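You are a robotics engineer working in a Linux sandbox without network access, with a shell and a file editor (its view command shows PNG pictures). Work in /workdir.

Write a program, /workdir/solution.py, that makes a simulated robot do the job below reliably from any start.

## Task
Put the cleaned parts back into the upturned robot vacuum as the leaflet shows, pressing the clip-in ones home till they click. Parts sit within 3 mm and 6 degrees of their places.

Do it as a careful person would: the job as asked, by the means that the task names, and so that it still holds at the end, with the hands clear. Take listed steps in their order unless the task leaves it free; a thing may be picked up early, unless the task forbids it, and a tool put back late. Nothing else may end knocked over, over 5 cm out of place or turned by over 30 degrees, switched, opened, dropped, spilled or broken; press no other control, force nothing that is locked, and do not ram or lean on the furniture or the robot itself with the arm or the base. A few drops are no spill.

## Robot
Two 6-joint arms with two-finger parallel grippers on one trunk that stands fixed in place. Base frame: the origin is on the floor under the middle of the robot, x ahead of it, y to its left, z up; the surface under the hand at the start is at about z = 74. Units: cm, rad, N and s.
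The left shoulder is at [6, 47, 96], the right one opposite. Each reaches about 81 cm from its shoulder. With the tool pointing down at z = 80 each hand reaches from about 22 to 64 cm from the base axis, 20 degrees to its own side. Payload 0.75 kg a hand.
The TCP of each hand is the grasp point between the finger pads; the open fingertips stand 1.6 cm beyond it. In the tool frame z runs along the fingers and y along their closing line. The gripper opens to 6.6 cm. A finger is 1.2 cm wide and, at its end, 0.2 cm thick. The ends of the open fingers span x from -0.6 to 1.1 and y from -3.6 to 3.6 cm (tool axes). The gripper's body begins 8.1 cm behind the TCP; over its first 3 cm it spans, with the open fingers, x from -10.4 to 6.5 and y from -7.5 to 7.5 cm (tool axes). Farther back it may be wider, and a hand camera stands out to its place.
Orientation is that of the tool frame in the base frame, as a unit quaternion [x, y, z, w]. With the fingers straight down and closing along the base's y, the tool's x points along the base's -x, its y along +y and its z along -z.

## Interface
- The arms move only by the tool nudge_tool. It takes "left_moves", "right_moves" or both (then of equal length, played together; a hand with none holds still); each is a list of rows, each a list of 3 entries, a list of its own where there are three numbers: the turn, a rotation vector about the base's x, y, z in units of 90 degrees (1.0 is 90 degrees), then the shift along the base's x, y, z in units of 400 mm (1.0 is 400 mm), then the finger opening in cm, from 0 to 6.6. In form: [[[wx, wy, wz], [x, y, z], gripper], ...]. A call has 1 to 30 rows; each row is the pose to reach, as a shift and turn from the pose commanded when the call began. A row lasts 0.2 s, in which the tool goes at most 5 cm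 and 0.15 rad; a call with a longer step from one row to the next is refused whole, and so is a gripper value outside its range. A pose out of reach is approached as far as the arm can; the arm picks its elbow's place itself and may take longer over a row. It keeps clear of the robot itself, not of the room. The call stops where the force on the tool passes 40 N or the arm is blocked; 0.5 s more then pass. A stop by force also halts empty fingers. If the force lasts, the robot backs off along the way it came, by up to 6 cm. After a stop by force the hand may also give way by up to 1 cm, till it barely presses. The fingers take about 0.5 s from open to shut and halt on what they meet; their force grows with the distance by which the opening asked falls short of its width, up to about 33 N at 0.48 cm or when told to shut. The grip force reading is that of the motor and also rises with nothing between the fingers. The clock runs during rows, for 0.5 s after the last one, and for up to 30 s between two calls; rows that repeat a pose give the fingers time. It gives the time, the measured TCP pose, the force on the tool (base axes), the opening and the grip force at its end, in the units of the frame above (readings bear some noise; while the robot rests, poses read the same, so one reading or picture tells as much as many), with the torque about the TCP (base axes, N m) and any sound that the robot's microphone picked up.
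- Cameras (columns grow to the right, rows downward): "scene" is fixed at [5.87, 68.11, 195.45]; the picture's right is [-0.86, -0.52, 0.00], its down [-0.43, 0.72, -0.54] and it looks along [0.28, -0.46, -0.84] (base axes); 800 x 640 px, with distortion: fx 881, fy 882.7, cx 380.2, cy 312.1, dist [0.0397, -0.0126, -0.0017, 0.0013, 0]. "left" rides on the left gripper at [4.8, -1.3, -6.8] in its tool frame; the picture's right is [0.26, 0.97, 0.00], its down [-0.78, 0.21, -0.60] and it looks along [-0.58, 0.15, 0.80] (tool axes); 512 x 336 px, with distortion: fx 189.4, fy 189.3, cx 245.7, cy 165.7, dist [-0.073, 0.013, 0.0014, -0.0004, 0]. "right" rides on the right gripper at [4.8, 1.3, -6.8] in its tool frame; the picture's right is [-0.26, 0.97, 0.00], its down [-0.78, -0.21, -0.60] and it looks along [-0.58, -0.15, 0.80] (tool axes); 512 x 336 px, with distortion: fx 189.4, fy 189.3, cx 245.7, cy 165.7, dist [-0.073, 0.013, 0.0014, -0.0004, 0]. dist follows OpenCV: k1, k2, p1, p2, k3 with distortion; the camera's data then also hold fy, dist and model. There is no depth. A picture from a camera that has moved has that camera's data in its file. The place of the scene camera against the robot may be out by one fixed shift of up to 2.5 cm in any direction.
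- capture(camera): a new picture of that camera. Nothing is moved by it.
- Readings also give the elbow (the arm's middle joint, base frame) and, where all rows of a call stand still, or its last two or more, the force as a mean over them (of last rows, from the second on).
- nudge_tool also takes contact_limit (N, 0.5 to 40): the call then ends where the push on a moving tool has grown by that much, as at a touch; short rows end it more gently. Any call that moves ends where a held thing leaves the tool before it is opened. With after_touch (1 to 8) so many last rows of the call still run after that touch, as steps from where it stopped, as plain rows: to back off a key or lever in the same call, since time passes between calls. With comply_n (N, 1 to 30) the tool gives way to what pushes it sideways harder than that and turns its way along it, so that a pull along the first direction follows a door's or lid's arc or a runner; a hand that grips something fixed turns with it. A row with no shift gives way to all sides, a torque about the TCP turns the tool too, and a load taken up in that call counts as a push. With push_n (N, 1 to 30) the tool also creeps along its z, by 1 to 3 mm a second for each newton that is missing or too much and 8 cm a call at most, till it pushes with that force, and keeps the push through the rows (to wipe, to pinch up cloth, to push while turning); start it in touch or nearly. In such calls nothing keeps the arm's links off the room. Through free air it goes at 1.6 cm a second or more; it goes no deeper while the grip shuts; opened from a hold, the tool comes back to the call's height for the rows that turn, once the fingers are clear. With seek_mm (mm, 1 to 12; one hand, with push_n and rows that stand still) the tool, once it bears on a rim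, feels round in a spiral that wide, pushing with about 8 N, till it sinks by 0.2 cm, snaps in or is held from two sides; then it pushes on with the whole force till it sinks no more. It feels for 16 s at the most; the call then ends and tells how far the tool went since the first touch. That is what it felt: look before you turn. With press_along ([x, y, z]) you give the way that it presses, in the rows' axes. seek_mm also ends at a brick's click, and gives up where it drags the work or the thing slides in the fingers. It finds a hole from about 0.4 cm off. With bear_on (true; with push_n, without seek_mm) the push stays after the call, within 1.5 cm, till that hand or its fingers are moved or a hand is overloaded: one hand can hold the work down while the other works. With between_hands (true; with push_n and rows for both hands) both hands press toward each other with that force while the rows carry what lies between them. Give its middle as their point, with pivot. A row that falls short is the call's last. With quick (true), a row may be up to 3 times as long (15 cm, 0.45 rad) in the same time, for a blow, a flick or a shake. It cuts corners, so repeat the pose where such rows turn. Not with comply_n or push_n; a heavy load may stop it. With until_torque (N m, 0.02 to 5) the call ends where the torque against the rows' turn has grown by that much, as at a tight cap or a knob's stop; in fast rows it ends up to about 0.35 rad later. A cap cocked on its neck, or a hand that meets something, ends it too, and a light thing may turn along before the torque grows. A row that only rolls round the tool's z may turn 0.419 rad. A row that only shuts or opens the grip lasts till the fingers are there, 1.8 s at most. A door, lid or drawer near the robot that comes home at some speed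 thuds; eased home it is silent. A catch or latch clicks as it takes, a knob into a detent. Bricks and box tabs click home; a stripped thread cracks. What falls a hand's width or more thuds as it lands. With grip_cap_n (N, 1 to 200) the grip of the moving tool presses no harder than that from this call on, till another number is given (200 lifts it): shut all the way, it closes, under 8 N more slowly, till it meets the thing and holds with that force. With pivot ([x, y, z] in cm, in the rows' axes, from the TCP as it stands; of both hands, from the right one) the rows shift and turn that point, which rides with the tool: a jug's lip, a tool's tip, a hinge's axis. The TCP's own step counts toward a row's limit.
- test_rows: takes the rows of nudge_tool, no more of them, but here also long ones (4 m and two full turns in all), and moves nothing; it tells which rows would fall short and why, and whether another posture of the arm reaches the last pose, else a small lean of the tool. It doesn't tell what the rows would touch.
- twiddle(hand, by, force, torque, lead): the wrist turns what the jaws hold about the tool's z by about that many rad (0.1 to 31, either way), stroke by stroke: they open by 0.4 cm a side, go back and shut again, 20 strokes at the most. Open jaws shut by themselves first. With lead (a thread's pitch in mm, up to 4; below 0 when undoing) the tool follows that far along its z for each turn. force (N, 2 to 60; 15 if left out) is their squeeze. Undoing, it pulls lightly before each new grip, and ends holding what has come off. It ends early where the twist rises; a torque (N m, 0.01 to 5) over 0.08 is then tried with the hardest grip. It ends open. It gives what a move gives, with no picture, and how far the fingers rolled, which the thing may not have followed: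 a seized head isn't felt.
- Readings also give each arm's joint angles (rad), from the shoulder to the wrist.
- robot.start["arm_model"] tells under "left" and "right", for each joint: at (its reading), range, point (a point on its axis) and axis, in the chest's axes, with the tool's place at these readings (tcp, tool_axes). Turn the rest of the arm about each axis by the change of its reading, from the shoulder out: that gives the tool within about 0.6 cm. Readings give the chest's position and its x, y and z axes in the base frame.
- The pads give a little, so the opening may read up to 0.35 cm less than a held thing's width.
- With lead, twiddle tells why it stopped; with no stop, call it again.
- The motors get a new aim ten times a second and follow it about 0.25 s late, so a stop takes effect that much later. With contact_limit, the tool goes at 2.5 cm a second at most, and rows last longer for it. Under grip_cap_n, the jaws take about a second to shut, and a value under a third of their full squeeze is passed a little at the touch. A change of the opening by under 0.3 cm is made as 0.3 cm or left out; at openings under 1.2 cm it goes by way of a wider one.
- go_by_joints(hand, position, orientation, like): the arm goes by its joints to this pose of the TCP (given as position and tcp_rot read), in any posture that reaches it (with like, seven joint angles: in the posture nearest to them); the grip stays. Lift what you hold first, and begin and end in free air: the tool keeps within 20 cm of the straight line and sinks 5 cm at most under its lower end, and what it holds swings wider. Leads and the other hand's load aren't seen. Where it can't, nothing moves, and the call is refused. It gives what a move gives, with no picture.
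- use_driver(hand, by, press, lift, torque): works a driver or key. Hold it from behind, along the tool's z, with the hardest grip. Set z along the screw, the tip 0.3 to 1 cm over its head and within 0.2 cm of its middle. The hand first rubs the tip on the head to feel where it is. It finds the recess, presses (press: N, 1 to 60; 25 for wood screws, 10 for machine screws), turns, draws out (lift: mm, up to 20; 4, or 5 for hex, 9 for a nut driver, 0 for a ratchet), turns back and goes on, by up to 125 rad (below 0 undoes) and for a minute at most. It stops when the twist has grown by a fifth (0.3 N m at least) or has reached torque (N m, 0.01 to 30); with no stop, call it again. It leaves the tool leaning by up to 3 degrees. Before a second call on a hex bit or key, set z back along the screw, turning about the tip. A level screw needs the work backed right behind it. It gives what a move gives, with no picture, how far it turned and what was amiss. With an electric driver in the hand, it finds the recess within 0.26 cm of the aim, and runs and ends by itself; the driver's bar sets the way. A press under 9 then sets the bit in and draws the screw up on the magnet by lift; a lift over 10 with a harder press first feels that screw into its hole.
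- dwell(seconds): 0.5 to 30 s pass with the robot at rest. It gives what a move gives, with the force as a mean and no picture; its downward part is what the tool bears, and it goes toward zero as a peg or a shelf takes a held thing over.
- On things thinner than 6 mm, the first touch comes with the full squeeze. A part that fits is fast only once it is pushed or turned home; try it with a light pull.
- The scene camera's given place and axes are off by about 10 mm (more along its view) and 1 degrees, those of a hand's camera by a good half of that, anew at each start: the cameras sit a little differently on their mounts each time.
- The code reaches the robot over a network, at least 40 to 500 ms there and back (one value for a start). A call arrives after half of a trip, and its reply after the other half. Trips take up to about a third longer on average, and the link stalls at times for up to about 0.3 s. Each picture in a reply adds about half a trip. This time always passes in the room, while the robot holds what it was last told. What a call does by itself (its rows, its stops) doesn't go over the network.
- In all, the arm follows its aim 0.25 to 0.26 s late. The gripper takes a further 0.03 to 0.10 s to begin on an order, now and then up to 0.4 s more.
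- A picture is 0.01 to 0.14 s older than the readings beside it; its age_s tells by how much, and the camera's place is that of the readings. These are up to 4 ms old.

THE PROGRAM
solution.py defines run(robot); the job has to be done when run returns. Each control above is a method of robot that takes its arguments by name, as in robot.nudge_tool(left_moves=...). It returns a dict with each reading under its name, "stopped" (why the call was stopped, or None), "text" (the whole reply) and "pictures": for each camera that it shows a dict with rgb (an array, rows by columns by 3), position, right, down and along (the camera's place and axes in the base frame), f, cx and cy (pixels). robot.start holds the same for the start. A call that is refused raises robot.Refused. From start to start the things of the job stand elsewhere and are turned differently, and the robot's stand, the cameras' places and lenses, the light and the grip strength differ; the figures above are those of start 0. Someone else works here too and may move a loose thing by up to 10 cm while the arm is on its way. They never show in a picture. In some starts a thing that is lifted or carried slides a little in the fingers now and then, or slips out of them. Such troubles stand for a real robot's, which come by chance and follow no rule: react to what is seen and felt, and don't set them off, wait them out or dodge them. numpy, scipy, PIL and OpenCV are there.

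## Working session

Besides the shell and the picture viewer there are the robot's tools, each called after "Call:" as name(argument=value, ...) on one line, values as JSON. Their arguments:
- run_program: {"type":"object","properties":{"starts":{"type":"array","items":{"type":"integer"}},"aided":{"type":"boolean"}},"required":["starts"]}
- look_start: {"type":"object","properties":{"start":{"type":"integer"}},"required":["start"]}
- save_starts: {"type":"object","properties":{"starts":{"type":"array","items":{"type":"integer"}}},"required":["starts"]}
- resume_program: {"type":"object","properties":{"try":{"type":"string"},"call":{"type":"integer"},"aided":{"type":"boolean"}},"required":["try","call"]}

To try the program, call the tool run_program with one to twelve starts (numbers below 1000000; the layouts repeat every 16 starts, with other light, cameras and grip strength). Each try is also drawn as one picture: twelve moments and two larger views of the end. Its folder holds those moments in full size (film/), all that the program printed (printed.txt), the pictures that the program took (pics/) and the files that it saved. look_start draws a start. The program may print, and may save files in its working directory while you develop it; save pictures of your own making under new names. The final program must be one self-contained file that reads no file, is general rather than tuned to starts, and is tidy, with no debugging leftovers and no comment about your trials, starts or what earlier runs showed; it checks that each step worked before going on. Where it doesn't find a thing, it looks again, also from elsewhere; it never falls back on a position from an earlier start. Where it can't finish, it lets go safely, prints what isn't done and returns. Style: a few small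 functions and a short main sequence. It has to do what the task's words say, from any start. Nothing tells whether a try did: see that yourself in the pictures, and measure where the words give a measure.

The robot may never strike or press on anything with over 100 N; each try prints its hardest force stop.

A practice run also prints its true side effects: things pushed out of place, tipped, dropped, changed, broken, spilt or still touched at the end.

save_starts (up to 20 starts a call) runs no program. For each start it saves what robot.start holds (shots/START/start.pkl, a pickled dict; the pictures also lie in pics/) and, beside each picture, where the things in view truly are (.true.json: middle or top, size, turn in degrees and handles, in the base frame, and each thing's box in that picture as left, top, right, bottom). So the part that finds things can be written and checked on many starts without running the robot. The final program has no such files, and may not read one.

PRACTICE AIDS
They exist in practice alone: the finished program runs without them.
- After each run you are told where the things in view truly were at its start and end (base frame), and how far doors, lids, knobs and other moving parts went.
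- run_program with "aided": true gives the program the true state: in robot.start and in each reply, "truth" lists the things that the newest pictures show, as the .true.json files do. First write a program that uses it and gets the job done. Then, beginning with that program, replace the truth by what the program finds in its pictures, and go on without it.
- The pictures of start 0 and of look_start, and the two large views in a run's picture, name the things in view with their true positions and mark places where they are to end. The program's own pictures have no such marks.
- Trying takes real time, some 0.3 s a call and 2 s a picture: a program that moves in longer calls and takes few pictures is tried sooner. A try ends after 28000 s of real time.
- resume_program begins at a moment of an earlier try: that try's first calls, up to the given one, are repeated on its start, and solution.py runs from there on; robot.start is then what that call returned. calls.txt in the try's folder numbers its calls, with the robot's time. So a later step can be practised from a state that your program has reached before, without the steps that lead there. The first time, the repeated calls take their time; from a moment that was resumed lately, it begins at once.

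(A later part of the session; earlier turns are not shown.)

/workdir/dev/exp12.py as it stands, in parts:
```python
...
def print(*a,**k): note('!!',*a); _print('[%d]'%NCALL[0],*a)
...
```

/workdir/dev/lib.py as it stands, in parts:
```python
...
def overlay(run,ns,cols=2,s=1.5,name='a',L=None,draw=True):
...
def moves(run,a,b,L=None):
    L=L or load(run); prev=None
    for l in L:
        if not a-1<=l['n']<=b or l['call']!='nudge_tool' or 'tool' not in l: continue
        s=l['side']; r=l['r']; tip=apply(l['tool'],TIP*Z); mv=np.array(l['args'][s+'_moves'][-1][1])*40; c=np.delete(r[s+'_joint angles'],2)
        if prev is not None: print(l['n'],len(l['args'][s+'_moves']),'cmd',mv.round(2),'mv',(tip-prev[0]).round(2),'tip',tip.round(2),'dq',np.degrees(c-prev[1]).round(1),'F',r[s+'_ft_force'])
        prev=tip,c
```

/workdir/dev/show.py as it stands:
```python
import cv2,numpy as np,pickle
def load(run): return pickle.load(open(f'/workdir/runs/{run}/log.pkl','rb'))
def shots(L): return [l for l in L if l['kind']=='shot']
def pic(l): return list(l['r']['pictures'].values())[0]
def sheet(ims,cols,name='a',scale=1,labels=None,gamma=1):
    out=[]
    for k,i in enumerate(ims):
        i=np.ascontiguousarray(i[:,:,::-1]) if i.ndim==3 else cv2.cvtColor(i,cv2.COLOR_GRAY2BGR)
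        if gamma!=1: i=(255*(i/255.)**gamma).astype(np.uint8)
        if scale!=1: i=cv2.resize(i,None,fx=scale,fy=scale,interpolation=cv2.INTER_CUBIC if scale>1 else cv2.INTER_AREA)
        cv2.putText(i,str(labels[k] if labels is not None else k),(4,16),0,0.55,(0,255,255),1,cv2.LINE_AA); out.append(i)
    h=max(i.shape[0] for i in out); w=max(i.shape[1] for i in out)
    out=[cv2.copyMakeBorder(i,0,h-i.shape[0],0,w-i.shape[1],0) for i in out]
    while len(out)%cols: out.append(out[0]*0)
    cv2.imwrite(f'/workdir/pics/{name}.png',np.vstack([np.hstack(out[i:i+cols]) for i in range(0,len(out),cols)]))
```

Call:
run_program(starts=[160,161,162,163,166,167,169,170,173,179,182,186])

```text
start 160: the program ran to its end; ended at 1825 s after 1140 calls; force stops 0; side effects: none; picture: runs/033_start160/film.png
truly, at the start (base frame, cm): robot vacuum middle [42.3, -1.5, 77.9], turned -87.0 degrees; battery pack middle [31.6, 22.7, 75.0], turned -61.0 degrees; brush roller middle [31.4, -32.2, 75.4], turned -92.0 degrees; brush roller middle [37.0, -26.5, 75.4], turned -90.0 degrees; foam filter middle [67.3, -42.0, 74.6], turned 9.0 degrees; pleated filter middle [31.6, -52.1, 74.7], turned -48.0 degrees; battery cover middle [49.2, 39.7, 74.5], turned -89.0 degrees; drive wheel unit middle [52.5, 19.6, 76.7], turned -85.0 degrees; drive wheel unit middle [41.8, 22.1, 75.6], turned 86.0 degrees; swivel caster middle [39.1, 34.2, 75.7], turned 125.0 degrees; side brush middle [57.6, 28.0, 74.8], turned 88.0 degrees; side brush middle [55.7, 40.5, 74.8], turned -92.0 degrees; roller guard middle [49.2, -28.8, 75.2], turned -79.0 degrees; dust cassette middle [72.2, -25.0, 76.0], turned 137.0 degrees; cassette lid middle [45.6, -49.5, 74.5],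 turned 121.0 degrees
truly, at the end (base frame, cm): robot vacuum middle [42.3, -1.6, 77.9], turned -87.0 degrees; brush roller middle [41.1, -1.7, 80.2], turned -87.0 degrees; brush roller middle [44.4, -1.4, 80.2], turned -87.0 degrees; battery cover middle [35.3, -1.9, 80.9], turned 93.0 degrees; drive wheel unit middle [42.2, 9.8, 80.8], turned -87.0 degrees; drive wheel unit middle [43.3, -12.9, 80.7], turned 92.0 degrees; swivel caster middle [29.9, -2.2, 81.3], turned -90.0 degrees; side brush middle [33.1, -11.0, 81.9], turned 92.0 degrees; side brush middle [32.3, 6.9, 81.9], turned 93.0 degrees; roller guard middle [42.8, -1.6, 81.5], turned -87.0 degrees; dust cassette middle [51.6, -1.1, 79.4], turned -88.0 degrees; cassette lid middle [51.6, -1.1, 81.5], turned 92.0 degrees
[888] a part is no longer in the fingers

start 161: the program ran to its end; ended at 1760 s after 1159 calls; force stops 0; side effects: none; picture: runs/033_start161/film.png
truly, at the start (base frame, cm): robot vacuum middle [46.2, -8.4, 77.9], turned -89.0 degrees; battery pack middle [41.3, 14.5, 75.0], turned -124.0 degrees; brush roller middle [28.1, -36.5, 75.4], turned 105.0 degrees; brush roller middle [34.8, -33.7, 75.4], turned -86.0 degrees; foam filter middle [35.3, -52.6, 74.6], turned 18.0 degrees; pleated filter middle [47.0, -52.6, 74.7], turned -41.0 degrees; battery cover middle [32.7, 38.8, 74.5], turned 10.0 degrees; drive wheel unit middle [42.0, 25.1, 75.6], turned -141.0 degrees; drive wheel unit middle [47.6, 38.8, 75.6], turned -31.0 degrees; swivel caster middle [32.8, 27.9, 75.7], turned -37.0 degrees; side brush middle [56.2, 17.3, 74.8], turned 81.0 degrees; side brush middle [56.1, 36.4, 74.8], turned 50.0 degrees; roller guard middle [43.9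, -35.9, 75.2], turned -101.0 degrees; dust cassette middle [62.6, -32.1, 76.0], turned -157.0 degrees; cassette lid middle [57.5, -51.2, 74.5], turned 109.0 degrees
truly, at the end (base frame, cm): robot vacuum middle [46.4, -8.4, 77.9], turned -89.0 degrees; brush roller middle [45.3, -8.5, 80.2], turned -89.0 degrees; brush roller middle [48.6, -8.4, 80.2], turned -89.0 degrees; battery cover middle [39.4, -8.6, 80.9], turned 92.0 degrees; drive wheel unit middle [46.6, 2.9, 80.8], turned -88.0 degrees; drive wheel unit middle [47.2, -19.7, 80.8], turned -88.0 degrees; swivel caster middle [34.0, -8.7, 81.3], turned 93.0 degrees; side brush middle [37.1, -17.6, 81.9], turned 92.0 degrees; side brush middle [36.6, 0.4, 81.9], turned 91.0 degrees; roller guard middle [46.9, -8.4, 81.5], turned 91.0 degrees; dust cassette middle [55.7, -8.2, 79.4], turned -89.0 degrees; cassette lid middle [55.8, -8.1, 81.5], turned -89.0 degrees

start 162: the program ran to its end; ended at 2232 s after 1272 calls; force stops 0; side effects: none; picture: runs/033_start162/film.png
truly, at the start (base frame, cm): robot vacuum middle [45.1, 3.0, 77.9], turned -90.0 degrees; battery pack middle [31.4, 45.4, 75.0], turned 106.0 degrees; brush roller middle [33.7, -30.8, 75.4], turned 111.0 degrees; brush roller middle [26.7, -4.6, 75.4], turned -90.0 degrees; foam filter middle [31.6, -44.2, 74.6], turned -115.0 degrees; pleated filter middle [35.8, -18.8, 74.7], turned -26.0 degrees; battery cover middle [46.1, 48.0, 74.5], turned 136.0 degrees; drive wheel unit middle [38.1, 22.9, 75.6], turned -94.0 degrees; drive wheel unit middle [38.1, 33.8, 75.6], turned 28.0 degrees; swivel caster middle [29.2, 26.2, 75.7], turned -122.0 degrees; side brush middle [58.2, 37.6, 74.8],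 turned 87.0 degrees; side brush middle [56.3, 26.7, 74.8], turned -149.0 degrees; roller guard middle [45.0, -22.7, 75.2], turned -91.0 degrees; dust cassette middle [63.1, -20.5, 76.0], turned 26.0 degrees; cassette lid middle [60.9, -37.3, 74.5], turned 143.0 degrees
truly, at the end (base frame, cm): robot vacuum middle [43.8, 0.3, 77.9], turned -96.0 degrees; brush roller middle [42.7, 0.4, 80.2], turned -96.0 degrees; brush roller middle [45.9, 0.1, 80.2], turned -96.0 degrees; battery cover middle [36.8, 1.0, 80.9], turned -97.0 degrees; drive wheel unit middle [45.5, 11.5, 80.8], turned 84.0 degrees; drive wheel unit middle [43.1, -11.0, 80.7], turned 84.0 degrees; swivel caster middle [31.5, 1.6, 81.3], turned -95.0 degrees; side brush middle [35.3, 10.3, 81.9], turned -97.0 degrees; side brush middle [33.3, -7.6, 81.9], turned 85.0 degrees; roller guard middle [44.3, 0.2, 81.5], turned -97.0 degrees; dust cassette middle [53.0, -0.8, 79.4], turned -96.0 degrees; cassette lid middle [53.0, -0.8, 81.3], turned -96.0 degrees

start 163: the program ran to its end; ended at 2080 s after 1183 calls; force stops 0; side effects: none; picture: runs/033_start163/film.png
truly, at the start (base frame, cm): robot vacuum middle [40.8, -12.5, 77.9], turned -90.0 degrees; battery pack middle [29.5, 9.7, 75.0], turned -57.0 degrees; brush roller middle [23.2, -37.3, 75.4], turned 95.0 degrees; brush roller middle [29.6, -42.2, 75.4], turned -91.0 degrees; foam filter middle [23.6, -49.1, 74.6], turned 78.0 degrees; pleated filter middle [26.7, -60.6, 74.7], turned -123.0 degrees; battery cover middle [39.5, 38.1, 74.5], turned 119.0 degrees; drive wheel unit middle [40.3, 13.3, 75.6], turned 126.0 degrees; drive wheel unit middle [26.3, 22.4, 75.6], turned -131.0 degrees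; swivel caster middle [22.0, 7.4, 75.7], turned -42.0 degrees; side brush middle [51.4, 9.1, 74.8], turned -61.0 degrees; side brush middle [53.4, 26.9, 74.8], turned 80.0 degrees; roller guard middle [42.7, -43.7, 75.2], turned -98.0 degrees; dust cassette middle [57.3, -43.4, 76.0], turned 150.0 degrees; cassette lid middle [46.4, -60.3, 74.5], turned -31.0 degrees; leaflet middle [69.8, 17.1, 87.3], turned -89.0 degrees
truly, at the end (base frame, cm): robot vacuum middle [40.8, -12.6, 77.9], turned -90.0 degrees; brush roller middle [39.7, -12.5, 80.2], turned -90.0 degrees; brush roller middle [43.0, -12.5, 80.2], turned -89.0 degrees; battery cover middle [33.8, -12.6, 80.9], turned -90.0 degrees; drive wheel unit middle [41.2, -1.3, 80.7], turned -89.0 degrees; drive wheel unit middle [41.4, -23.9, 80.8], turned 91.0 degrees; swivel caster middle [28.4, -12.6, 81.3], turned -88.0 degrees; side brush middle [31.2, -21.6, 81.9], turned -90.0 degrees; side brush middle [31.1, -3.6, 81.9], turned 91.0 degrees; roller guard middle [41.3, -12.6, 81.5], turned 91.0 degrees; dust cassette middle [50.1, -12.5, 79.4], turned -89.0 degrees; cassette lid middle [50.1, -12.5, 81.3], turned 90.0 degrees

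start 166: the program ran to its end; ended at 1966 s after 1413 calls; force stops 1, the hardest at 50 N; side effects: none; picture: runs/033_start166/film.png
truly, at the start (base frame, cm): robot vacuum middle [39.0, 3.4, 77.9], turned -84.0 degrees; battery pack middle [23.6, 41.4, 75.0], turned 85.0 degrees; brush roller middle [23.8, -23.5, 75.4], turned -99.0 degrees; brush roller middle [31.1, -24.2, 75.4], turned -96.0 degrees; foam filter middle [38.7, -43.6, 74.6], turned -73.0 degrees; pleated filter middle [24.0, -37.6, 74.7], turned -5.0 degrees; battery cover middle [49.8, 48.8, 74.5], turned 30.0 degrees; drive wheel unit middle [26.1, 29.1, 75.6], turned -159.0 degrees; drive wheel unit middle [36.4, 27.1, 76.7], turned -62.0 degrees; swivel caster middle [36.5, 36.1, 75.7], turned 13.0 degrees; side brush middle [46.7, 32.6, 74.8], turned -138.0 degrees; side brush middle [56.1, 34.0, 74.8], turned 92.0 degrees; roller guard middle [39.7, -26.6, 75.2], turned -85.0 degrees; dust cassette middle [64.7, -14.1, 76.0], turned 39.0 degrees; cassette lid middle [68.3, -28.3, 74.5], turned 77.0 degrees; leaflet middle [69.5, 31.4, 87.3], turned -90.0 degrees
truly, at the end (base frame, cm): robot vacuum middle [39.1, 3.3, 77.9], turned -84.0 degrees; brush roller middle [38.0, 3.2, 80.2], turned -84.0 degrees; brush roller middle [41.3, 3.5, 80.2], turned -84.0 degrees; battery cover middle [32.2, 2.6, 80.9], turned -84.0 degrees; drive wheel unit middle [40.8, -7.9, 80.7], turned 96.0 degrees; drive wheel unit middle [38.4, 14.6, 80.8], turned 96.0 degrees; swivel caster middle [26.8, 2.0, 81.3], turned -81.0 degrees; side brush middle [30.5, -6.6, 81.9], turned -83.0 degrees; side brush middle [28.6, 11.3, 81.9], turned 97.0 degrees; roller guard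 middle [39.6, 3.4, 81.5], turned 96.0 degrees; dust cassette middle [48.4, 4.3, 79.4], turned -84.0 degrees; cassette lid middle [48.4, 4.3, 81.3], turned 95.0 degrees; leaflet middle [69.5, 31.4, 87.3], turned -90.0 degrees
[114] the fingers met something above the battery pack
[138] the fingers met something above the battery pack
[158] the fingers met something above the battery pack
[182] the fingers met something above the battery pack
[221] the fingers met something above the battery pack
[245] the fingers met something above the battery pack
[265] the fingers met something above the battery pack
[935] the cassette lid does not go into its place

start 167: the program ran to its end; ended at 1639 s after 1068 calls; force stops 0; side effects: none; picture: runs/033_start167/film.png
truly, at the start (base frame, cm): robot vacuum middle [45.1, -7.0, 77.9], turned -90.0 degrees; battery pack middle [52.4, 26.0, 75.0], turned 15.0 degrees; brush roller middle [28.9, -37.0, 75.4], turned 90.0 degrees; brush roller middle [34.5, -33.5, 75.4], turned -95.0 degrees; foam filter middle [44.7, -53.7, 74.6], turned 50.0 degrees; pleated filter middle [55.2, -54.0, 74.7], turned 168.0 degrees; battery cover middle [42.0, 40.6, 74.5], turned 10.0 degrees; drive wheel unit middle [40.5, 13.2, 76.7], turned -64.0 degrees; drive wheel unit middle [42.5, 22.2, 75.6], turned -1.0 degrees; swivel caster middle [34.6, 29.9, 75.7], turned -131.0 degrees; side brush middle [55.1, 18.3, 74.8], turned -22.0 degrees; side brush middle [52.7, 37.3, 74.8], turned 51.0 degrees; roller guard middle [46.2, -39.0, 75.2], turned -98.0 degrees; dust cassette middle [69.7, -24.8, 76.0], turned -68.0 degrees; cassette lid middle [68.5, -47.2, 74.5], turned -62.0 degrees
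truly, at the end (base frame, cm): robot vacuum middle [45.0, -7.2, 77.9], turned -91.0 degrees; brush roller middle [43.9, -7.3, 80.2], turned -91.0 degrees; brush roller middle [47.2, -7.3, 80.2], turned -91.0 degrees; battery cover middle [38.0, -7.1, 80.9], turned 88.0 degrees; drive wheel unit middle [45.7, 4.1, 80.7], turned -91.0 degrees; drive wheel unit middle [45.3, -18.6, 80.8], turned -91.0 degrees; swivel caster middle [32.6, -7.0, 81.3], turned 88.0 degrees; side brush middle [35.3, -16.1, 81.9], turned -88.0 degrees; side brush middle [35.6, 1.9, 81.9], turned -92.0 degrees; roller guard middle [45.5, -7.2, 81.5], turned -91.0 degrees; dust cassette middle [54.3, -7.4, 79.4], turned -91.0 degrees; cassette lid middle [54.3, -7.4, 81.3], turned 89.0 degrees

start 169: the program ran to its end; ended at 1838 s after 1286 calls; force stops 0; side effects: none; picture: runs/033_start169/film.png
truly, at the start (base frame, cm): robot vacuum middle [50.4, -7.6, 77.9], turned -90.0 degrees; battery pack middle [53.5, 24.0, 75.0], turned 128.0 degrees; brush roller middle [31.4, -26.4, 75.4], turned -91.0 degrees; brush roller middle [38.5, -32.1, 75.4], turned -97.0 degrees; foam filter middle [36.7, -44.8, 74.6], turned -177.0 degrees; pleated filter middle [38.7, -59.9, 74.7], turned -75.0 degrees; battery cover middle [46.1, 35.9, 74.5], turned 118.0 degrees; drive wheel unit middle [62.3, 40.2, 75.6], turned 83.0 degrees; drive wheel unit middle [37.5, 28.8, 75.6], turned 177.0 degrees; swivel caster middle [38.8, 21.2, 75.7], turned 10.0 degrees; side brush middle [58.8, 14.8, 74.8], turned 172.0 degrees; side brush middle [60.5, 28.3, 74.8], turned 94.0 degrees; roller guard middle [68.5, -32.3, 75.2], turned -163.0 degrees; dust cassette middle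 [49.8, -54.4, 76.0], turned 13.0 degrees; cassette lid middle [62.0, -44.4, 74.5], turned 16.0 degrees
truly, at the end (base frame, cm): robot vacuum middle [48.5, -9.9, 77.9], turned -99.0 degrees; brush roller middle [47.4, -9.7, 80.2], turned -99.0 degrees; brush roller middle [50.6, -10.2, 80.2], turned -99.0 degrees; battery cover middle [41.6, -8.8, 80.9], turned -99.0 degrees; drive wheel unit middle [50.7, 1.2, 80.8], turned -99.0 degrees; drive wheel unit middle [47.2, -21.2, 80.7], turned -99.0 degrees; swivel caster middle [36.2, -8.0, 81.3], turned -102.0 degrees; side brush middle [37.6, -17.3, 81.9], turned 80.0 degrees; side brush middle [40.4, 0.5, 81.9], turned 82.0 degrees; roller guard middle [49.0, -10.0, 81.5], turned -99.0 degrees; dust cassette middle [57.7, -11.4, 79.4], turned -99.0 degrees; cassette lid middle [57.7, -11.4, 81.3], turned 81.0 degrees

start 170: the program ran to its end; ended at 1493 s after 1034 calls; force stops 0; side effects: none; picture: runs/033_start170/film.png
truly, at the start (base frame, cm): robot vacuum middle [40.3, -12.0, 77.9], turned -85.0 degrees; battery pack middle [26.7, 11.1, 75.0], turned -82.0 degrees; brush roller middle [24.2, -50.6, 75.4], turned 70.0 degrees; brush roller middle [31.2, -47.0, 75.4], turned -90.0 degrees; foam filter middle [25.7, -65.9, 74.6], turned 160.0 degrees; pleated filter middle [38.3, -60.2, 74.7], turned -85.0 degrees; battery cover middle [34.8, 21.0, 74.5], turned 162.0 degrees; drive wheel unit middle [49.5, 12.3, 75.6], turned -160.0 degrees; drive wheel unit middle [28.3, 32.4, 75.6], turned -50.0 degrees; swivel caster middle [41.7, 8.8, 75.7], turned -85.0 degrees; side brush middle [21.6, 11.7, 74.8], turned -90.0 degrees; side brush middle [47.3, 37.7,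 74.8], turned -38.0 degrees; roller guard middle [41.6, -43.2, 75.2], turned -114.0 degrees; dust cassette middle [61.9, -44.0, 76.0], turned 39.0 degrees; cassette lid middle [53.0, -60.9, 74.5], turned -164.0 degrees
truly, at the end (base frame, cm): robot vacuum middle [40.9, -11.9, 77.9], turned -84.0 degrees; brush roller middle [39.8, -12.1, 80.2], turned -85.0 degrees; brush roller middle [43.0, -11.7, 80.2], turned -84.0 degrees; battery cover middle [33.9, -12.6, 80.9], turned -85.0 degrees; drive wheel unit middle [40.2, -0.6, 80.8], turned -84.0 degrees; drive wheel unit middle [42.5, -23.1, 80.7], turned 96.0 degrees; swivel caster middle [28.5, -13.2, 81.3], turned -83.0 degrees; side brush middle [32.2, -21.8, 81.9], turned -83.0 degrees; side brush middle [30.4, -3.9, 81.9], turned 96.0 degrees; roller guard middle [41.4, -11.9, 81.5], turned 95.0 degrees; dust cassette middle [50.1, -11.0, 79.4], turned -84.0 degrees; cassette lid middle [50.1, -11.0, 81.3], turned -85.0 degrees

start 173: the program ran to its end; ended at 1808 s after 1203 calls; force stops 0; side effects: none; picture: runs/033_start173/film.png
truly, at the start (base frame, cm): robot vacuum middle [45.5, -10.9, 77.9], turned -90.0 degrees; battery pack middle [50.2, 13.8, 75.0], turned 81.0 degrees; brush roller middle [43.1, -40.6, 75.4], turned 87.0 degrees; brush roller middle [32.1, -42.4, 75.4], turned -81.0 degrees; foam filter middle [31.1, -64.0, 74.6], turned -12.0 degrees; pleated filter middle [39.3, -59.7, 74.7], turned -35.0 degrees; battery cover middle [51.1, 31.5, 74.5], turned -13.0 degrees; drive wheel unit middle [36.9, 11.4, 75.6], turned -85.0 degrees; drive wheel unit middle [27.4, 10.4, 75.6], turned -8.0 degrees; swivel caster middle [24.6, -0.9, 75.7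], turned 122.0 degrees; side brush middle [60.2, 23.9, 74.8], turned -97.0 degrees; side brush middle [34.9, 37.5, 74.8], turned -105.0 degrees; roller guard middle [57.2, -47.1, 75.2], turned -176.0 degrees; dust cassette middle [61.6, -35.5, 76.0], turned -170.0 degrees; cassette lid middle [55.6, -58.8, 74.5], turned -35.0 degrees; leaflet middle [74.0, 17.0, 87.3], turned -90.0 degrees
truly, at the end (base frame, cm): robot vacuum middle [45.9, -10.9, 77.9], turned -89.0 degrees; brush roller middle [44.9, -10.8, 80.2], turned -89.0 degrees; brush roller middle [48.1, -10.8, 80.2], turned -89.0 degrees; battery cover middle [38.9, -10.9, 80.9], turned -90.0 degrees; drive wheel unit middle [46.3, 0.5, 80.8], turned -89.0 degrees; drive wheel unit middle [46.6, -22.1, 80.7], turned -89.0 degrees; swivel caster middle [33.5, -11.0, 81.3], turned 88.0 degrees; side brush middle [36.5, -20.0, 81.9], turned -89.0 degrees; side brush middle [36.2, -2.0, 81.9], turned 90.0 degrees; roller guard middle [46.4, -10.8, 81.5], turned -89.0 degrees; dust cassette middle [55.2, -10.7, 79.4], turned -89.0 degrees; cassette lid middle [55.2, -10.7, 81.3], turned 91.0 degrees

start 179: the program ran to its end; ended at 2006 s after 1185 calls; force stops 0; side effects: none; picture: runs/033_start179/film.png
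truly, at the start (base frame, cm): robot vacuum middle [40.8, -12.5, 77.9], turned -90.0 degrees; battery pack middle [29.5, 9.7, 75.0], turned -57.0 degrees; brush roller middle [23.2, -37.3, 75.4], turned 95.0 degrees; brush roller middle [29.6, -42.2, 75.4], turned -91.0 degrees; foam filter middle [23.6, -49.1, 74.6], turned 78.0 degrees; pleated filter middle [26.7, -60.6, 74.7], turned -123.0 degrees; battery cover middle [39.5, 38.1, 74.5], turned 119.0 degrees; drive wheel unit middle [40.3, 13.3, 75.6], turned 126.0 degrees; drive wheel unit middle [26.3, 22.4, 75.6], turned -131.0 degrees; swivel caster middle [22.0, 7.4, 75.7], turned -42.0 degrees; side brush middle [51.4, 9.1, 74.8], turned -61.0 degrees; side brush middle [53.4, 26.9, 74.8], turned 80.0 degrees; roller guard middle [42.7, -43.7, 75.2], turned -98.0 degrees; dust cassette middle [57.3, -43.4, 76.0], turned 150.0 degrees; cassette lid middle [46.4, -60.3, 74.5], turned -31.0 degrees
truly, at the end (base frame, cm): robot vacuum middle [40.8, -12.4, 77.9], turned -89.0 degrees; brush roller middle [39.7, -12.4, 80.2], turned -89.0 degrees; brush roller middle [42.9, -12.4, 80.2], turned -89.0 degrees; battery cover middle [33.8, -12.5, 80.9], turned -90.0 degrees; drive wheel unit middle [41.1, -1.1, 80.8], turned -89.0 degrees; drive wheel unit middle [41.5, -23.7, 80.7], turned 91.0 degrees; swivel caster middle [28.4, -12.6, 81.3], turned -88.0 degrees; side brush middle [31.4, -21.5, 81.9], turned -88.0 degrees; side brush middle [31.1, -3.5, 81.9], turned 91.0 degrees; roller guard middle [41.3, -12.4, 81.5], turned 91.0 degrees; dust cassette middle [50.1, -12.2, 79.4], turned -90.0 degrees; cassette lid middle [50.1, -12.2, 81.3], turned 90.0 degrees
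[289] the fingers met something above the red roller

start 182: the program ran to its end; ended at 2011 s after 1134 calls; force stops 0; side effects: none; picture: runs/033_start182/film.png
truly, at the start (base frame, cm): robot vacuum middle [39.0, 3.4, 77.9], turned -84.0 degrees; battery pack middle [23.6, 41.4, 75.0], turned 85.0 degrees; brush roller middle [23.8, -23.5, 75.4], turned -99.0 degrees; brush roller middle [31.1, -24.2, 75.4], turned -96.0 degrees; foam filter middle [38.7, -43.6, 74.6], turned -73.0 degrees; pleated filter middle [24.0, -37.6, 74.7], turned -5.0 degrees; battery cover middle [49.8, 48.8, 74.5], turned 30.0 degrees; drive wheel unit middle [26.1, 29.1, 75.6], turned -159.0 degrees; drive wheel unit middle [36.4, 27.1, 76.7], turned -62.0 degrees; swivel caster middle [36.5, 36.1, 75.7], turned 13.0 degrees; side brush middle [46.7, 32.6, 74.8], turned -138.0 degrees; side brush middle [56.1, 34.0, 74.8], turned 92.0 degrees; roller guard middle [39.7, -26.6, 75.2], turned -85.0 degrees; dust cassette middle [64.7, -14.1, 76.0], turned 39.0 degrees; cassette lid middle [68.3, -28.3, 74.5], turned 77.0 degrees
truly, at the end (base frame, cm): robot vacuum middle [39.0, 3.5, 77.9], turned -84.0 degrees; brush roller middle [38.0, 3.4, 80.2], turned -84.0 degrees; brush roller middle [41.1, 3.6, 80.2], turned -84.0 degrees; battery cover middle [32.1, 2.7, 80.9], turned -84.0 degrees; drive wheel unit middle [40.8, -7.8, 80.8], turned 96.0 degrees; drive wheel unit middle [38.3, 14.8, 80.7], turned 96.0 degrees; swivel caster middle [26.7, 2.1, 81.3], turned -81.0 degrees; side brush middle [28.5, 11.3, 81.9], turned 96.0 degrees; side brush middle [30.5, -6.6, 81.9], turned 98.0 degrees; roller guard middle [39.5, 3.5, 81.5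], turned 96.0 degrees; dust cassette middle [48.3, 4.5, 79.4], turned -83.0 degrees; cassette lid middle [48.3, 4.5, 81.3], turned 97.0 degrees; leaflet middle [69.5, 31.4, 87.3], turned -90.0 degrees
[115] the fingers met something above the battery pack

start 186: the program ran to its end; ended at 1830 s after 1157 calls; force stops 0; side effects: none; picture: runs/033_start186/film.png
truly, at the start (base frame, cm): robot vacuum middle [40.3, -12.0, 77.9], turned -85.0 degrees; battery pack middle [26.7, 11.1, 75.0], turned -82.0 degrees; brush roller middle [24.2, -50.6, 75.4], turned 70.0 degrees; brush roller middle [31.2, -47.0, 75.4], turned -90.0 degrees; foam filter middle [25.7, -65.9, 74.6], turned 160.0 degrees; pleated filter middle [38.3, -60.2, 74.7], turned -85.0 degrees; battery cover middle [34.8, 21.0, 74.5], turned 162.0 degrees; drive wheel unit middle [49.5, 12.3, 75.6], turned -160.0 degrees; drive wheel unit middle [28.3, 32.4, 75.6], turned -50.0 degrees; swivel caster middle [41.7, 8.8, 75.7], turned -85.0 degrees; side brush middle [21.6, 11.7, 74.8], turned -90.0 degrees; side brush middle [47.3, 37.7, 74.8], turned -38.0 degrees; roller guard middle [41.6, -43.2, 75.2], turned -114.0 degrees; dust cassette middle [61.9, -44.0, 76.0], turned 39.0 degrees; cassette lid middle [53.0, -60.9, 74.5], turned -164.0 degrees
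truly, at the end (base frame, cm): robot vacuum middle [39.9, -12.1, 77.9], turned -86.0 degrees; brush roller middle [38.7, -12.1, 80.2], turned -86.0 degrees; brush roller middle [42.0, -11.9, 80.2], turned -86.0 degrees; battery cover middle [32.9, -12.5, 80.9], turned -87.0 degrees; drive wheel unit middle [41.1, -23.3, 80.7], turned 94.0 degrees; drive wheel unit middle [39.6, -0.8, 80.8], turned -86.0 degrees; swivel caster middle [27.5, -12.9, 81.3], turned -85.0 degrees; side brush middle [30.9, -21.7, 81.9], turned 91.0 degrees; side brush middle [29.7, -3.7, 81.9], turned -86.0 degrees; roller guard middle [40.4, -12.0, 81.5], turned 94.0 degrees; dust cassette middle [49.1, -11.5, 79.4], turned -86.0 degrees; cassette lid middle [49.1, -11.5, 81.3], turned -86.0 degrees
[302] a part is no longer in the fingers
[782] a part is no longer in the fingers
```

```bash
cd /workdir; head -90 runs/033_start166/trace.txt | sed "s/hand out of reach, approached as far as the arm can//; s/the arm would meet the robot's//" | cut -c1-170 | uniq -f1 ; grep -n "STOP" runs/033_start166/trace.txt | grep -v "body" | cut -c1-250
```

```text
[93] survey n41 deck [39.24 3.29 81.04] -83.7
[97] choose_route n0 battery pack left w3.8 tilt 20/20 turn 0 from [24. 41.] to [32. 3.]
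[106] approach n6 [-0.1 0.14 0.09] rot [-0.1 0.2 -0.1]
[109] STOP None [('left ', "row 1 (row 1:  body; short by 1.0 cm and 0.0 rad)")]
[110] STOP None [('left ', "row 1 (row 1:  body; short by 0.4 cm and 0.0 rad)")]
[112] STOP None [('left ', "row 1 (row 1:  body; short by 0.3 cm and 0.0 rad)")]
[113] STOP None [('left ', "row 1 (row 1:  body; short by 0.4 cm and 0.0 rad)")]
[114] lower n8 above 0.80 off [ 0.19 -0.11] rot [0.6 0.8 0.1] F [-0.6 1.4 -3.4]
[114] !! the fingers met something above the battery pack
[117] choose_route n0 battery pack left w3.8 tilt -10/-10 turn 0 from [24. 41.] to [32. 3.]
[122] STOP None [('left ', "row 1 (row 1:  body; short by 0.5 cm and 0.0 rad)")]
[123] STOP None [('left ', "row 4 (row 4:  body; short by 0.4 cm and 0.0 rad)")]
[124] STOP None [('left ', "row 1 (row 1:  body; short by 0.8 cm and 0.0 rad)")]
[125] STOP None [('left ', "row 5 (row 5:  body; short by 0.7 cm and 0.0 rad)")]
[126] STOP None [('left ', "row 1 (row 1:  body; short by 0.8 cm and 0.0 rad)")]
[127] STOP None [('left ', "row 4 (row 4:  body; short by 0.4 cm and 0.0 rad)")]
[128] STOP None [('left ', "row 1 (row 1:  body; short by 0.9 cm and 0.0 rad)")]
[129] STOP None [('left ', "row 4 (row 4:  body; short by 0.4 cm and 0.0 rad)")]
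[130] STOP None [('left ', "row 1 (row 1:  body; short by 0.9 cm and 0.0 rad)")]
[131] STOP None [('left ', "row 5 (row 5:  body; short by 0.9 cm and 0.0 rad)")]
[132] STOP None [('left ', "row 1 (row 1:  body; short by 0.9 cm and 0.0 rad)")]
[132] approach n12 [-0.05 0.75 2.21] rot [ 0.4 0.3 -0.2]
[133] STOP None [('left ', "row 1 (row 1:  body; short by 0.8 cm and 0.0 rad)")]
[134] STOP None [('left ', "row 2 (row 2:  body; short by 0.3 cm and 0.0 rad)")]
[135] STOP None [('left ', "row 1 (row 1:  body; short by 0.4 cm and 0.0 rad)")]
[136] STOP None [('left ', "row 1 (row 1:  body; short by 0.3 cm and 0.0 rad)")]
[137] STOP None [('left ', "row 1 (row 1:  body; short by 0.4 cm and 0.0 rad)")]
[138] lower n6 above 3.61 off [-0.3 0.88] rot [ 0.7 0.8 -0.2] F [ 3. -0.4 -3.2]
[138] !! the fingers met something above the battery pack
[141] choose_route n0 battery pack left w3.8 tilt 19/20 turn 0 from [24. 41.] to [32. 3.]
[150] approach n6 [0.02 0.03 0.13] rot [-0.1 0. -0.2]
[153] STOP None [('left ', "row 1 (row 1:  body; short by 0.3 cm and 0.0 rad)")]
[156] STOP None [('left ', "row 1 (row 1:  body; short by 0.4 cm and 0.0 rad)")]
[158] lower n8 above 0.92 off [-0.2 0.14] rot [ 0.2 0.4 -0.1] F [ 1.9 -1.5 -3.8]
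[158] !! the fingers met something above the battery pack
[161] choose_route n0 battery pack left w3.8 tilt -10/-10 turn 0 from [24. 41.] to [32. 3.]
[166] STOP None [('left ', "row 1 (row 1:  body; short by 0.4 cm and 0.0 rad)")]
[167] STOP None [('left ', "row 5 (row 5:  body; short by 0.9 cm and 0.0 rad)")]
[168] STOP None [('left ', "row 1 (row 1:  body; short by 0.8 cm and 0.0 rad)")]
[169] STOP None [('left ', "row 4 (row 4:  body; short by 0.4 cm and 0.0 rad)")]
[170] STOP None [('left ', "row 1 (row 1:  body; short by 0.9 cm and 0.0 rad)")]
[171] STOP None [('left ', "row 5 (row 5:  body; short by 0.8 cm and 0.0 rad)")]
[172] STOP None [('left ', "row 1 (row 1:  body; short by 0.9 cm and 0.0 rad)")]
[173] STOP None [('left ', "row 4 (row 4:  body; short by 0.5 cm and 0.017 rad)")]
[174] STOP None [('left ', "row 1 (row 1:  body; short by 0.8 cm and 0.0 rad)")]
[175] STOP None [('left ', "row 4 (row 4:  body; short by 0.4 cm and 0.0 rad)")]
[176] STOP None [('left ', "row 1 (row 1:  body; short by 0.8 cm and 0.0 rad)")]
[176] approach n12 [-0.03 0.87 2.27] rot [0.2 0.4 0.1]
[177] STOP None [('left ', "row 1 (row 1:  body; short by 0.8 cm and 0.0 rad)")]
[179] STOP None [('left ', "row 1 (row 1:  body; short by 0.3 cm and 0.0 rad)")]
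[181] STOP None [('left ', "row 1 (row 1:  body; short by 0.4 cm and 0.0 rad)")]
[182] lower n6 above 3.62 off [-0.32 0.98] rot [0.5 1. 0.5] F [ 1.3 -0.5 -4. ]
[182] !! the fingers met something above the battery pack
[185] choose_route n0 battery pack left w3.8 tilt 19/20 turn 0 from [24. 41.] to [32. 3.]
[185] choose_route n0 battery pack left w3.8 tilt 14/15 turn 0 from [27. 41.] to [32. 3.]
[185] choose_route n0 battery pack left w3.8 tilt 19/20 turn 0 from [28. 41.] to [32. 3.]
[185] choose_route n0 battery pack left w3.8 tilt 19/20 turn 0 from [29. 41.] to [32. 3.]
[185] choose_route n0 battery pack left w3.8 tilt 19/20 turn 0 from [31. 41.] to [32. 3.]
[185] choose_route n0 battery pack left w3.8 tilt 14/15 turn 0 from [27. 42.] to [32. 3.]
[185] choose_route n0 battery pack left w3.8 tilt 16/15 turn 0 from [28. 43.] to [32. 3.]
[185] choose_route n0 battery pack left w3.8 tilt 19/20 turn 0 from [28. 43.] to [32. 3.]
[185] choose_route n0 battery pack left w3.8 tilt 19/20 turn 0 from [30. 44.] to [32. 3.]
[185] choose_route n0 battery pack left w3.8 tilt 14/15 turn 0 from [27. 40.] to [32. 3.]
[185] choose_route n0 battery pack left w3.8 tilt 19/20 turn 0 from [28. 40.] to [32. 3.]
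[185] choose_route n0 battery pack left w3.8 tilt 14/15 turn 0 from [26. 43.] to [32. 3.]
[185] choose_route n0 battery pack left w3.8 tilt 16/15 turn 0 from [27. 44.] to [32. 3.]
[185] choose_route n0 battery pack left w3.8 tilt 19/20 turn 0 from [30. 44.] to [32. 3.]
[185] choose_route n0 battery pack left w3.8 tilt 11/10 turn 0 from [33. 45.] to [32. 3.]
[185] choose_route n0 battery pack left w3.8 tilt 19/20 turn 0 from [32. 44.] to [32. 3.]
[185] choose_route n0 battery pack left w3.8 tilt 11/10 turn 0 from [36. 46.] to [32. 3.]
[185] choose_route n0 battery pack left w3.8 tilt 14/15 turn 0 from [26. 40.] to [32. 3.]
[185] choose_route n0 battery pack left w3.8 tilt 14/15 turn 0 from [27. 39.] to [32. 3.]
[185] choose_route n0 battery pack left w3.8 tilt 19/20 turn 0 from [28. 40.] to [32. 3.]
[185] choose_route n0 battery pack left w3.8 tilt -14/-15 turn 0 from [30. 39.] to [32. 3.]
[185] choose_route n0 battery pack left w3.8 tilt 19/20 turn 0 from [31. 41.] to [32. 3.]
[185] choose_route n0 battery pack left w3.8 tilt -14/-15 turn 0 from [34. 41.] to [32. 3.]
[185] choose_route n0 battery pack left w3.8 tilt 19/20 turn 0 from [23. 39.] to [32. 3.]
[185] choose_route n0 battery pack left w3.8 tilt -9/-10 turn 0 from [23. 37.] to [32. 3.]
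[185] choose_route n0 battery pack left w3.8 tilt 14/15 turn 0 from [25. 39.] to [32. 3.]
[185] choose_route n0 battery pack left w3.8 tilt 14/15 turn 0 from [26. 38.] to [32. 3.]
[193] approach n6 [-0.04 -0. 0.1 ] rot [-0.2 0.2 -0.1]
[197] STOP stopped in row 2 (left hand): the force on the tool passed its limit at 50 N (the readings are from after the stop); the commanded pose is now the measured one
[198] lower n5 above 0.79 off [-0.25 0.09] rot [ 0. 0.5 -0. ] F [ 0.1 0. -2.8]
[200] drag n15 battery pack by [4. 0. 0.]
[202] take_stock n0 missing ['side brush']
87:[197] STOP stopped in row 2 (left hand): the force on the tool passed its limit at 50 N (the readings are from after the stop); the commanded pose is now the measured one []
```

```bash
cd /workdir; for s in runs/033_start*; do echo $s $(grep -c "robot's body" $s/trace.txt) $(grep -c STOP $s/trace.txt); done; grep -n -B12 -A12 "does not go into" runs/033_start166/trace.txt | cut -c1-170
```

```text
runs/033_start160 0 0
runs/033_start161 0 0
runs/033_start162 0 0
runs/033_start163 0 0
runs/033_start166 79 80
runs/033_start167 0 0
runs/033_start169 0 0
runs/033_start170 1 1
runs/033_start173 0 0
runs/033_start179 7 7
runs/033_start182 7 7
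runs/033_start186 1 1
326-[890] check n0 q0.70 w5.48 held [-0.2 0.01 -0.07] [-0.4 0.9 0.3]
327-[890] find_deck_again n0 q0.68 a57 d [-0.12 0.04 -0.03] | rel [0.17 -0.22 1.74] [-0.8 -0.8 0.6]
328-[905] approach n15 [-0.01 -0.03 0.08] rot [-0.6 0.8 0.1]
329-[912] lower n7 above 0.21 off [0.03 0.02] rot [0.3 0.3 0. ] F [4.8 3.5 2.1]
330-[913] check n0 q0.53 w5.48 held [-0.2 0.01 -0.07] [-0.4 0.9 0.3]
331-[913] find_deck_again n0 q0.64 a65 d [ 0.11 -0.02 0.03] | rel [-0.12 0.05 0.68] [0.1 0.6 -0.3]
332-[915] check n0 q0.69 w5.48 held [-0.2 0.01 -0.07] [-0.4 0.9 0.3]
333-[915] find_deck_again n0 q0.68 a56 d [-0.08 0.01 0. ] | rel [0.13 -0.24 1.84] [-1.4 -0.8 0.3]
334-[927] approach n12 [0.05 0. 0.02] rot [ 0.2 -0.3 0.2]
335-[933] lower n6 above 0.24 off [ 0.14 -0.01] rot [ 0.9 -0.5 -1. ] F [6.4 4.8 2.3]
336-[934] check n0 q0.53 w5.48 held [-0.2 0.01 -0.07] [-0.4 0.9 0.3]
337-[934] find_deck_again n0 q0.68 a63 d [ 0.09 -0.03 0.03] | rel [-0.03 0.09 0.68] [1.0 1.0 -1.1]
338:[935] !! the cassette lid does not go into its place
339-[938] check n0 q0.90 w5.48 held [-0.2 0.01 -0.07] [-0.4 0.9 0.3]
340-[945] approach n7 [0.03 0.02 0.05] rot [-0. 0.1 0.2]
341-[953] lower n8 above 0.31 off [ 0.28 -0.01] rot [ 0.5 -0.8 0.1] F [5.6 0.4 3.7]
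342-[959] choose_route n0 cassette lid right w5.6 tilt 46/45 turn 180 from [ 62. -29.] to [49. 4.]
343-[968] approach n6 [-0.03 0. 0.03] rot [0.4 0. 0.2]
344-[972] lower n4 above 0.03 off [0.02 0.02] rot [ 0.5 -0.1 0.3] F [-6.5 -1.1 2.3]
345-[975] check n0 q1.12 w5.48 held [-0.26 -0.04 0.19] [-1.1 -0.0 -0.4]
346-[978] check n0 q1.01 w5.48 held [-0.26 -0.04 0.19] [-1.1 -0.0 -0.4]
347-[978] find_deck_again n0 q0.83 a211 d [0.01 0.04 0.04] | rel [0.07 0.19 3.57] [0.9 -0.3 0.3]
348-[986] approach n8 [0.06 0.01 0.02] rot [-0.6 0.3 -0. ]
349-[991] lower n5 above -0.15 off [-0.09 0.16] rot [-0.1 0.2 -0.9] F [ 8.5 7.3 -0.5]
350-[992] check n0 q0.82 w5.48 held [-0.26 -0.04 0.19] [-1.1 -0.0 -0.4]
```

```bash
cd /workdir; sed -n 90,150p runs/033_start166/trace.txt | sed "s/hand out of reach, approached as far as the arm can//; s/the arm would meet the robot's//" | cut -c1-170 | grep -v STOP; cd dev; python3 -c "
from lib import *
moves('033_start166',190,201)
overlay('033_start166',[184,185,202,204],cols=2,s=1.5)
L=load('033_start166'); print([l['n'] for l in L if l['call']=='capture' and 180<l['n']<230])
"
```

```text
[202] take_stock n0 missing ['side brush']
[204] choose_route n0 battery pack left w3.8 tilt 20/20 turn 0 from [24. 41.] to [32. 3.]
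[213] approach n7 [ 0.05 -0.07 0.13] rot [ 0.6 0.8 -0. ]
[221] lower n8 above 0.99 off [-0.23 0.16] rot [0.4 0.5 0.1] F [ 2.9 -1.4 -3.7]
[221] !! the fingers met something above the battery pack
[224] choose_route n0 battery pack left w3.8 tilt -10/-10 turn 0 from [24. 41.] to [32. 3.]
[239] approach n12 [-0.03 0.78 2.31] rot [0.3 0.3 0. ]
[245] lower n6 above 3.70 off [-0.29 0.92] rot [0.5 0.7 0.3] F [ 2.3 -0.2 -3.5]
[245] !! the fingers met something above the battery pack
[248] choose_route n0 battery pack left w3.8 tilt 19/20 turn 0 from [24. 41.] to [32. 3.]
[257] approach n6 [ 0.05 -0.07 0.12] rot [-0. 0.3 -0.2]
[265] lower n8 above 0.92 off [-0.28 0.24] rot [ 0.3 0.4 -0.3] F [ 1.9 -1.4 -3.4]
[265] !! the fingers met something above the battery pack
[268] choose_route n0 battery pack left w3.8 tilt -10/-10 turn 0 from [24. 41.] to [32. 3.]
[283] approach n12 [-0.14 0.86 2.17] rot [ 0.2 1. -0.1]
[293] lower n10 above 0.06 off [-0.01 -0.04] rot [ 0.6 1.3 -0.3] F [-0.3 1.2 3.1]
[296] check n0 q1.05 w3.74 held [-0.05 0.05 0.05] [1.2 0.2 -0.4]
[299] check n0 q1.05 w3.74 held [-0.02 0.05 0.34] [1.2 0.4 -0.4]
[299] find_deck_again n0 q0.79 a267 d [0. 0. 0.] | rel [-0.31 -0.19 3.75] [-1.3 2.3 -0.4]
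[305] approach n6 [-0.05 -0. 0.11] rot [ 0.1 -0.1 0.1]
[309] lower n4 above -0.06 off [-0.04 0.01] rot [ 0.1 -0.1 0.2] F [ 1.2 -0.3 1. ]
[310] check n0 q1.05 w3.74 held [-0.02 0.05 0.34] [1.2 0.4 -0.4]
[310] find_deck_again n0 q0.72 a230 d [-0.01 -0.01 -0.02] | rel [-0.01 -0.03 1.96] [0.1 0.1 0.2]
190 2 cmd [-0.08 -0.11 -0.4 ] mv [-0.13 -0.14 -0.45] tip [24.02 41.75 77.6 ] dq [ 0.5  0.9  0.2  0.2 -1.2  0.4] F [1.4, -0.2, 2.4]
191 2 cmd [-0.03 -0.05 -0.4 ] mv [ 0.   -0.01 -0.31] tip [24.02 41.74 77.29] dq [ 0.   0.7  0.1  0.  -0.8  0. ] F [-0.2, 0.4, 2.1]
192 2 cmd [ 0.06 -0.1  -0.29] mv [-0.02 -0.   -0.37] tip [23.99 41.74 76.92] dq [ 0.1  1.   0.   0.  -0.8  0.1] F [0.7, 0.7, 2.1]
193 2 cmd [ 0.   -0.06 -0.12] mv [-0.06 -0.08 -0.14] tip [23.93 41.66 76.78] dq [ 0.2  0.3  0.   0.1 -0.2  0.1] F [-1.0, 0.5, 1.7]
194 2 cmd [ 0.02  0.06 -0.36] mv [-0.07  0.01 -0.4 ] tip [23.86 41.67 76.39] dq [ 0.   0.9  0.   0.  -0.7  0. ] F [-0.6, 0.5, 2.3]
195 2 cmd [-0.    0.23 -0.38] mv [ 0.09  0.01 -0.29] tip [23.95 41.67 76.1 ] dq [ 0.   0.7  0.  -0.1 -0.9  0. ] F [-0.8, -1.9, 7.2]
196 2 cmd [-0.02 -0.09 -0.35] mv [ 0.01  0.02 -0.03] tip [23.96 41.69 76.07] dq [ 0.   0.   0.  -0.1 -0.1  0. ] F [0.0, -0.6, 22.5]
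197 2 cmd [-0.05 -0.18 -0.38] mv [-0.05 -0.01  0.01] tip [23.91 41.68 76.08] dq [-0.1 -0.1  0.2  0.2 -0.1  0.1] F [0.2, -0.3, 18.8]
198 2 cmd [-0.   0.   0.6] mv [-0.19  0.07  0.33] tip [23.72 41.75 76.41] dq [ 0.  -0.7  0.  -0.1  1.2  0. ] F [0.1, 0.0, -2.8]
199 10 cmd [4. 0. 0.] mv [ 4.   -0.16 -0.72] tip [27.72 41.59 75.69] dq [-2.   5.5 -7.8 -0.8  1.8 -1.4] F [-3.2, -0.7, 1.3]
200 11 cmd [ 0.23 -0.01  5.12] mv [-0.01  0.04  4.68] tip [27.71 41.63 80.37] dq [-0.1 -8.5 -1.5  0.2 10.8 -1. ] F [-0.8, 0.0, -3.9]
201 19 cmd [-3.76  0.16  9.42] mv [-2.58 -0.03  9.8 ] tip [25.13 41.6  90.16] dq [  0.4 -35.5  10.2   1.7   4.6 -86.6] F [4.0, -0.8, 1.3]
[185, 202, 204, 206, 224, 227]
```

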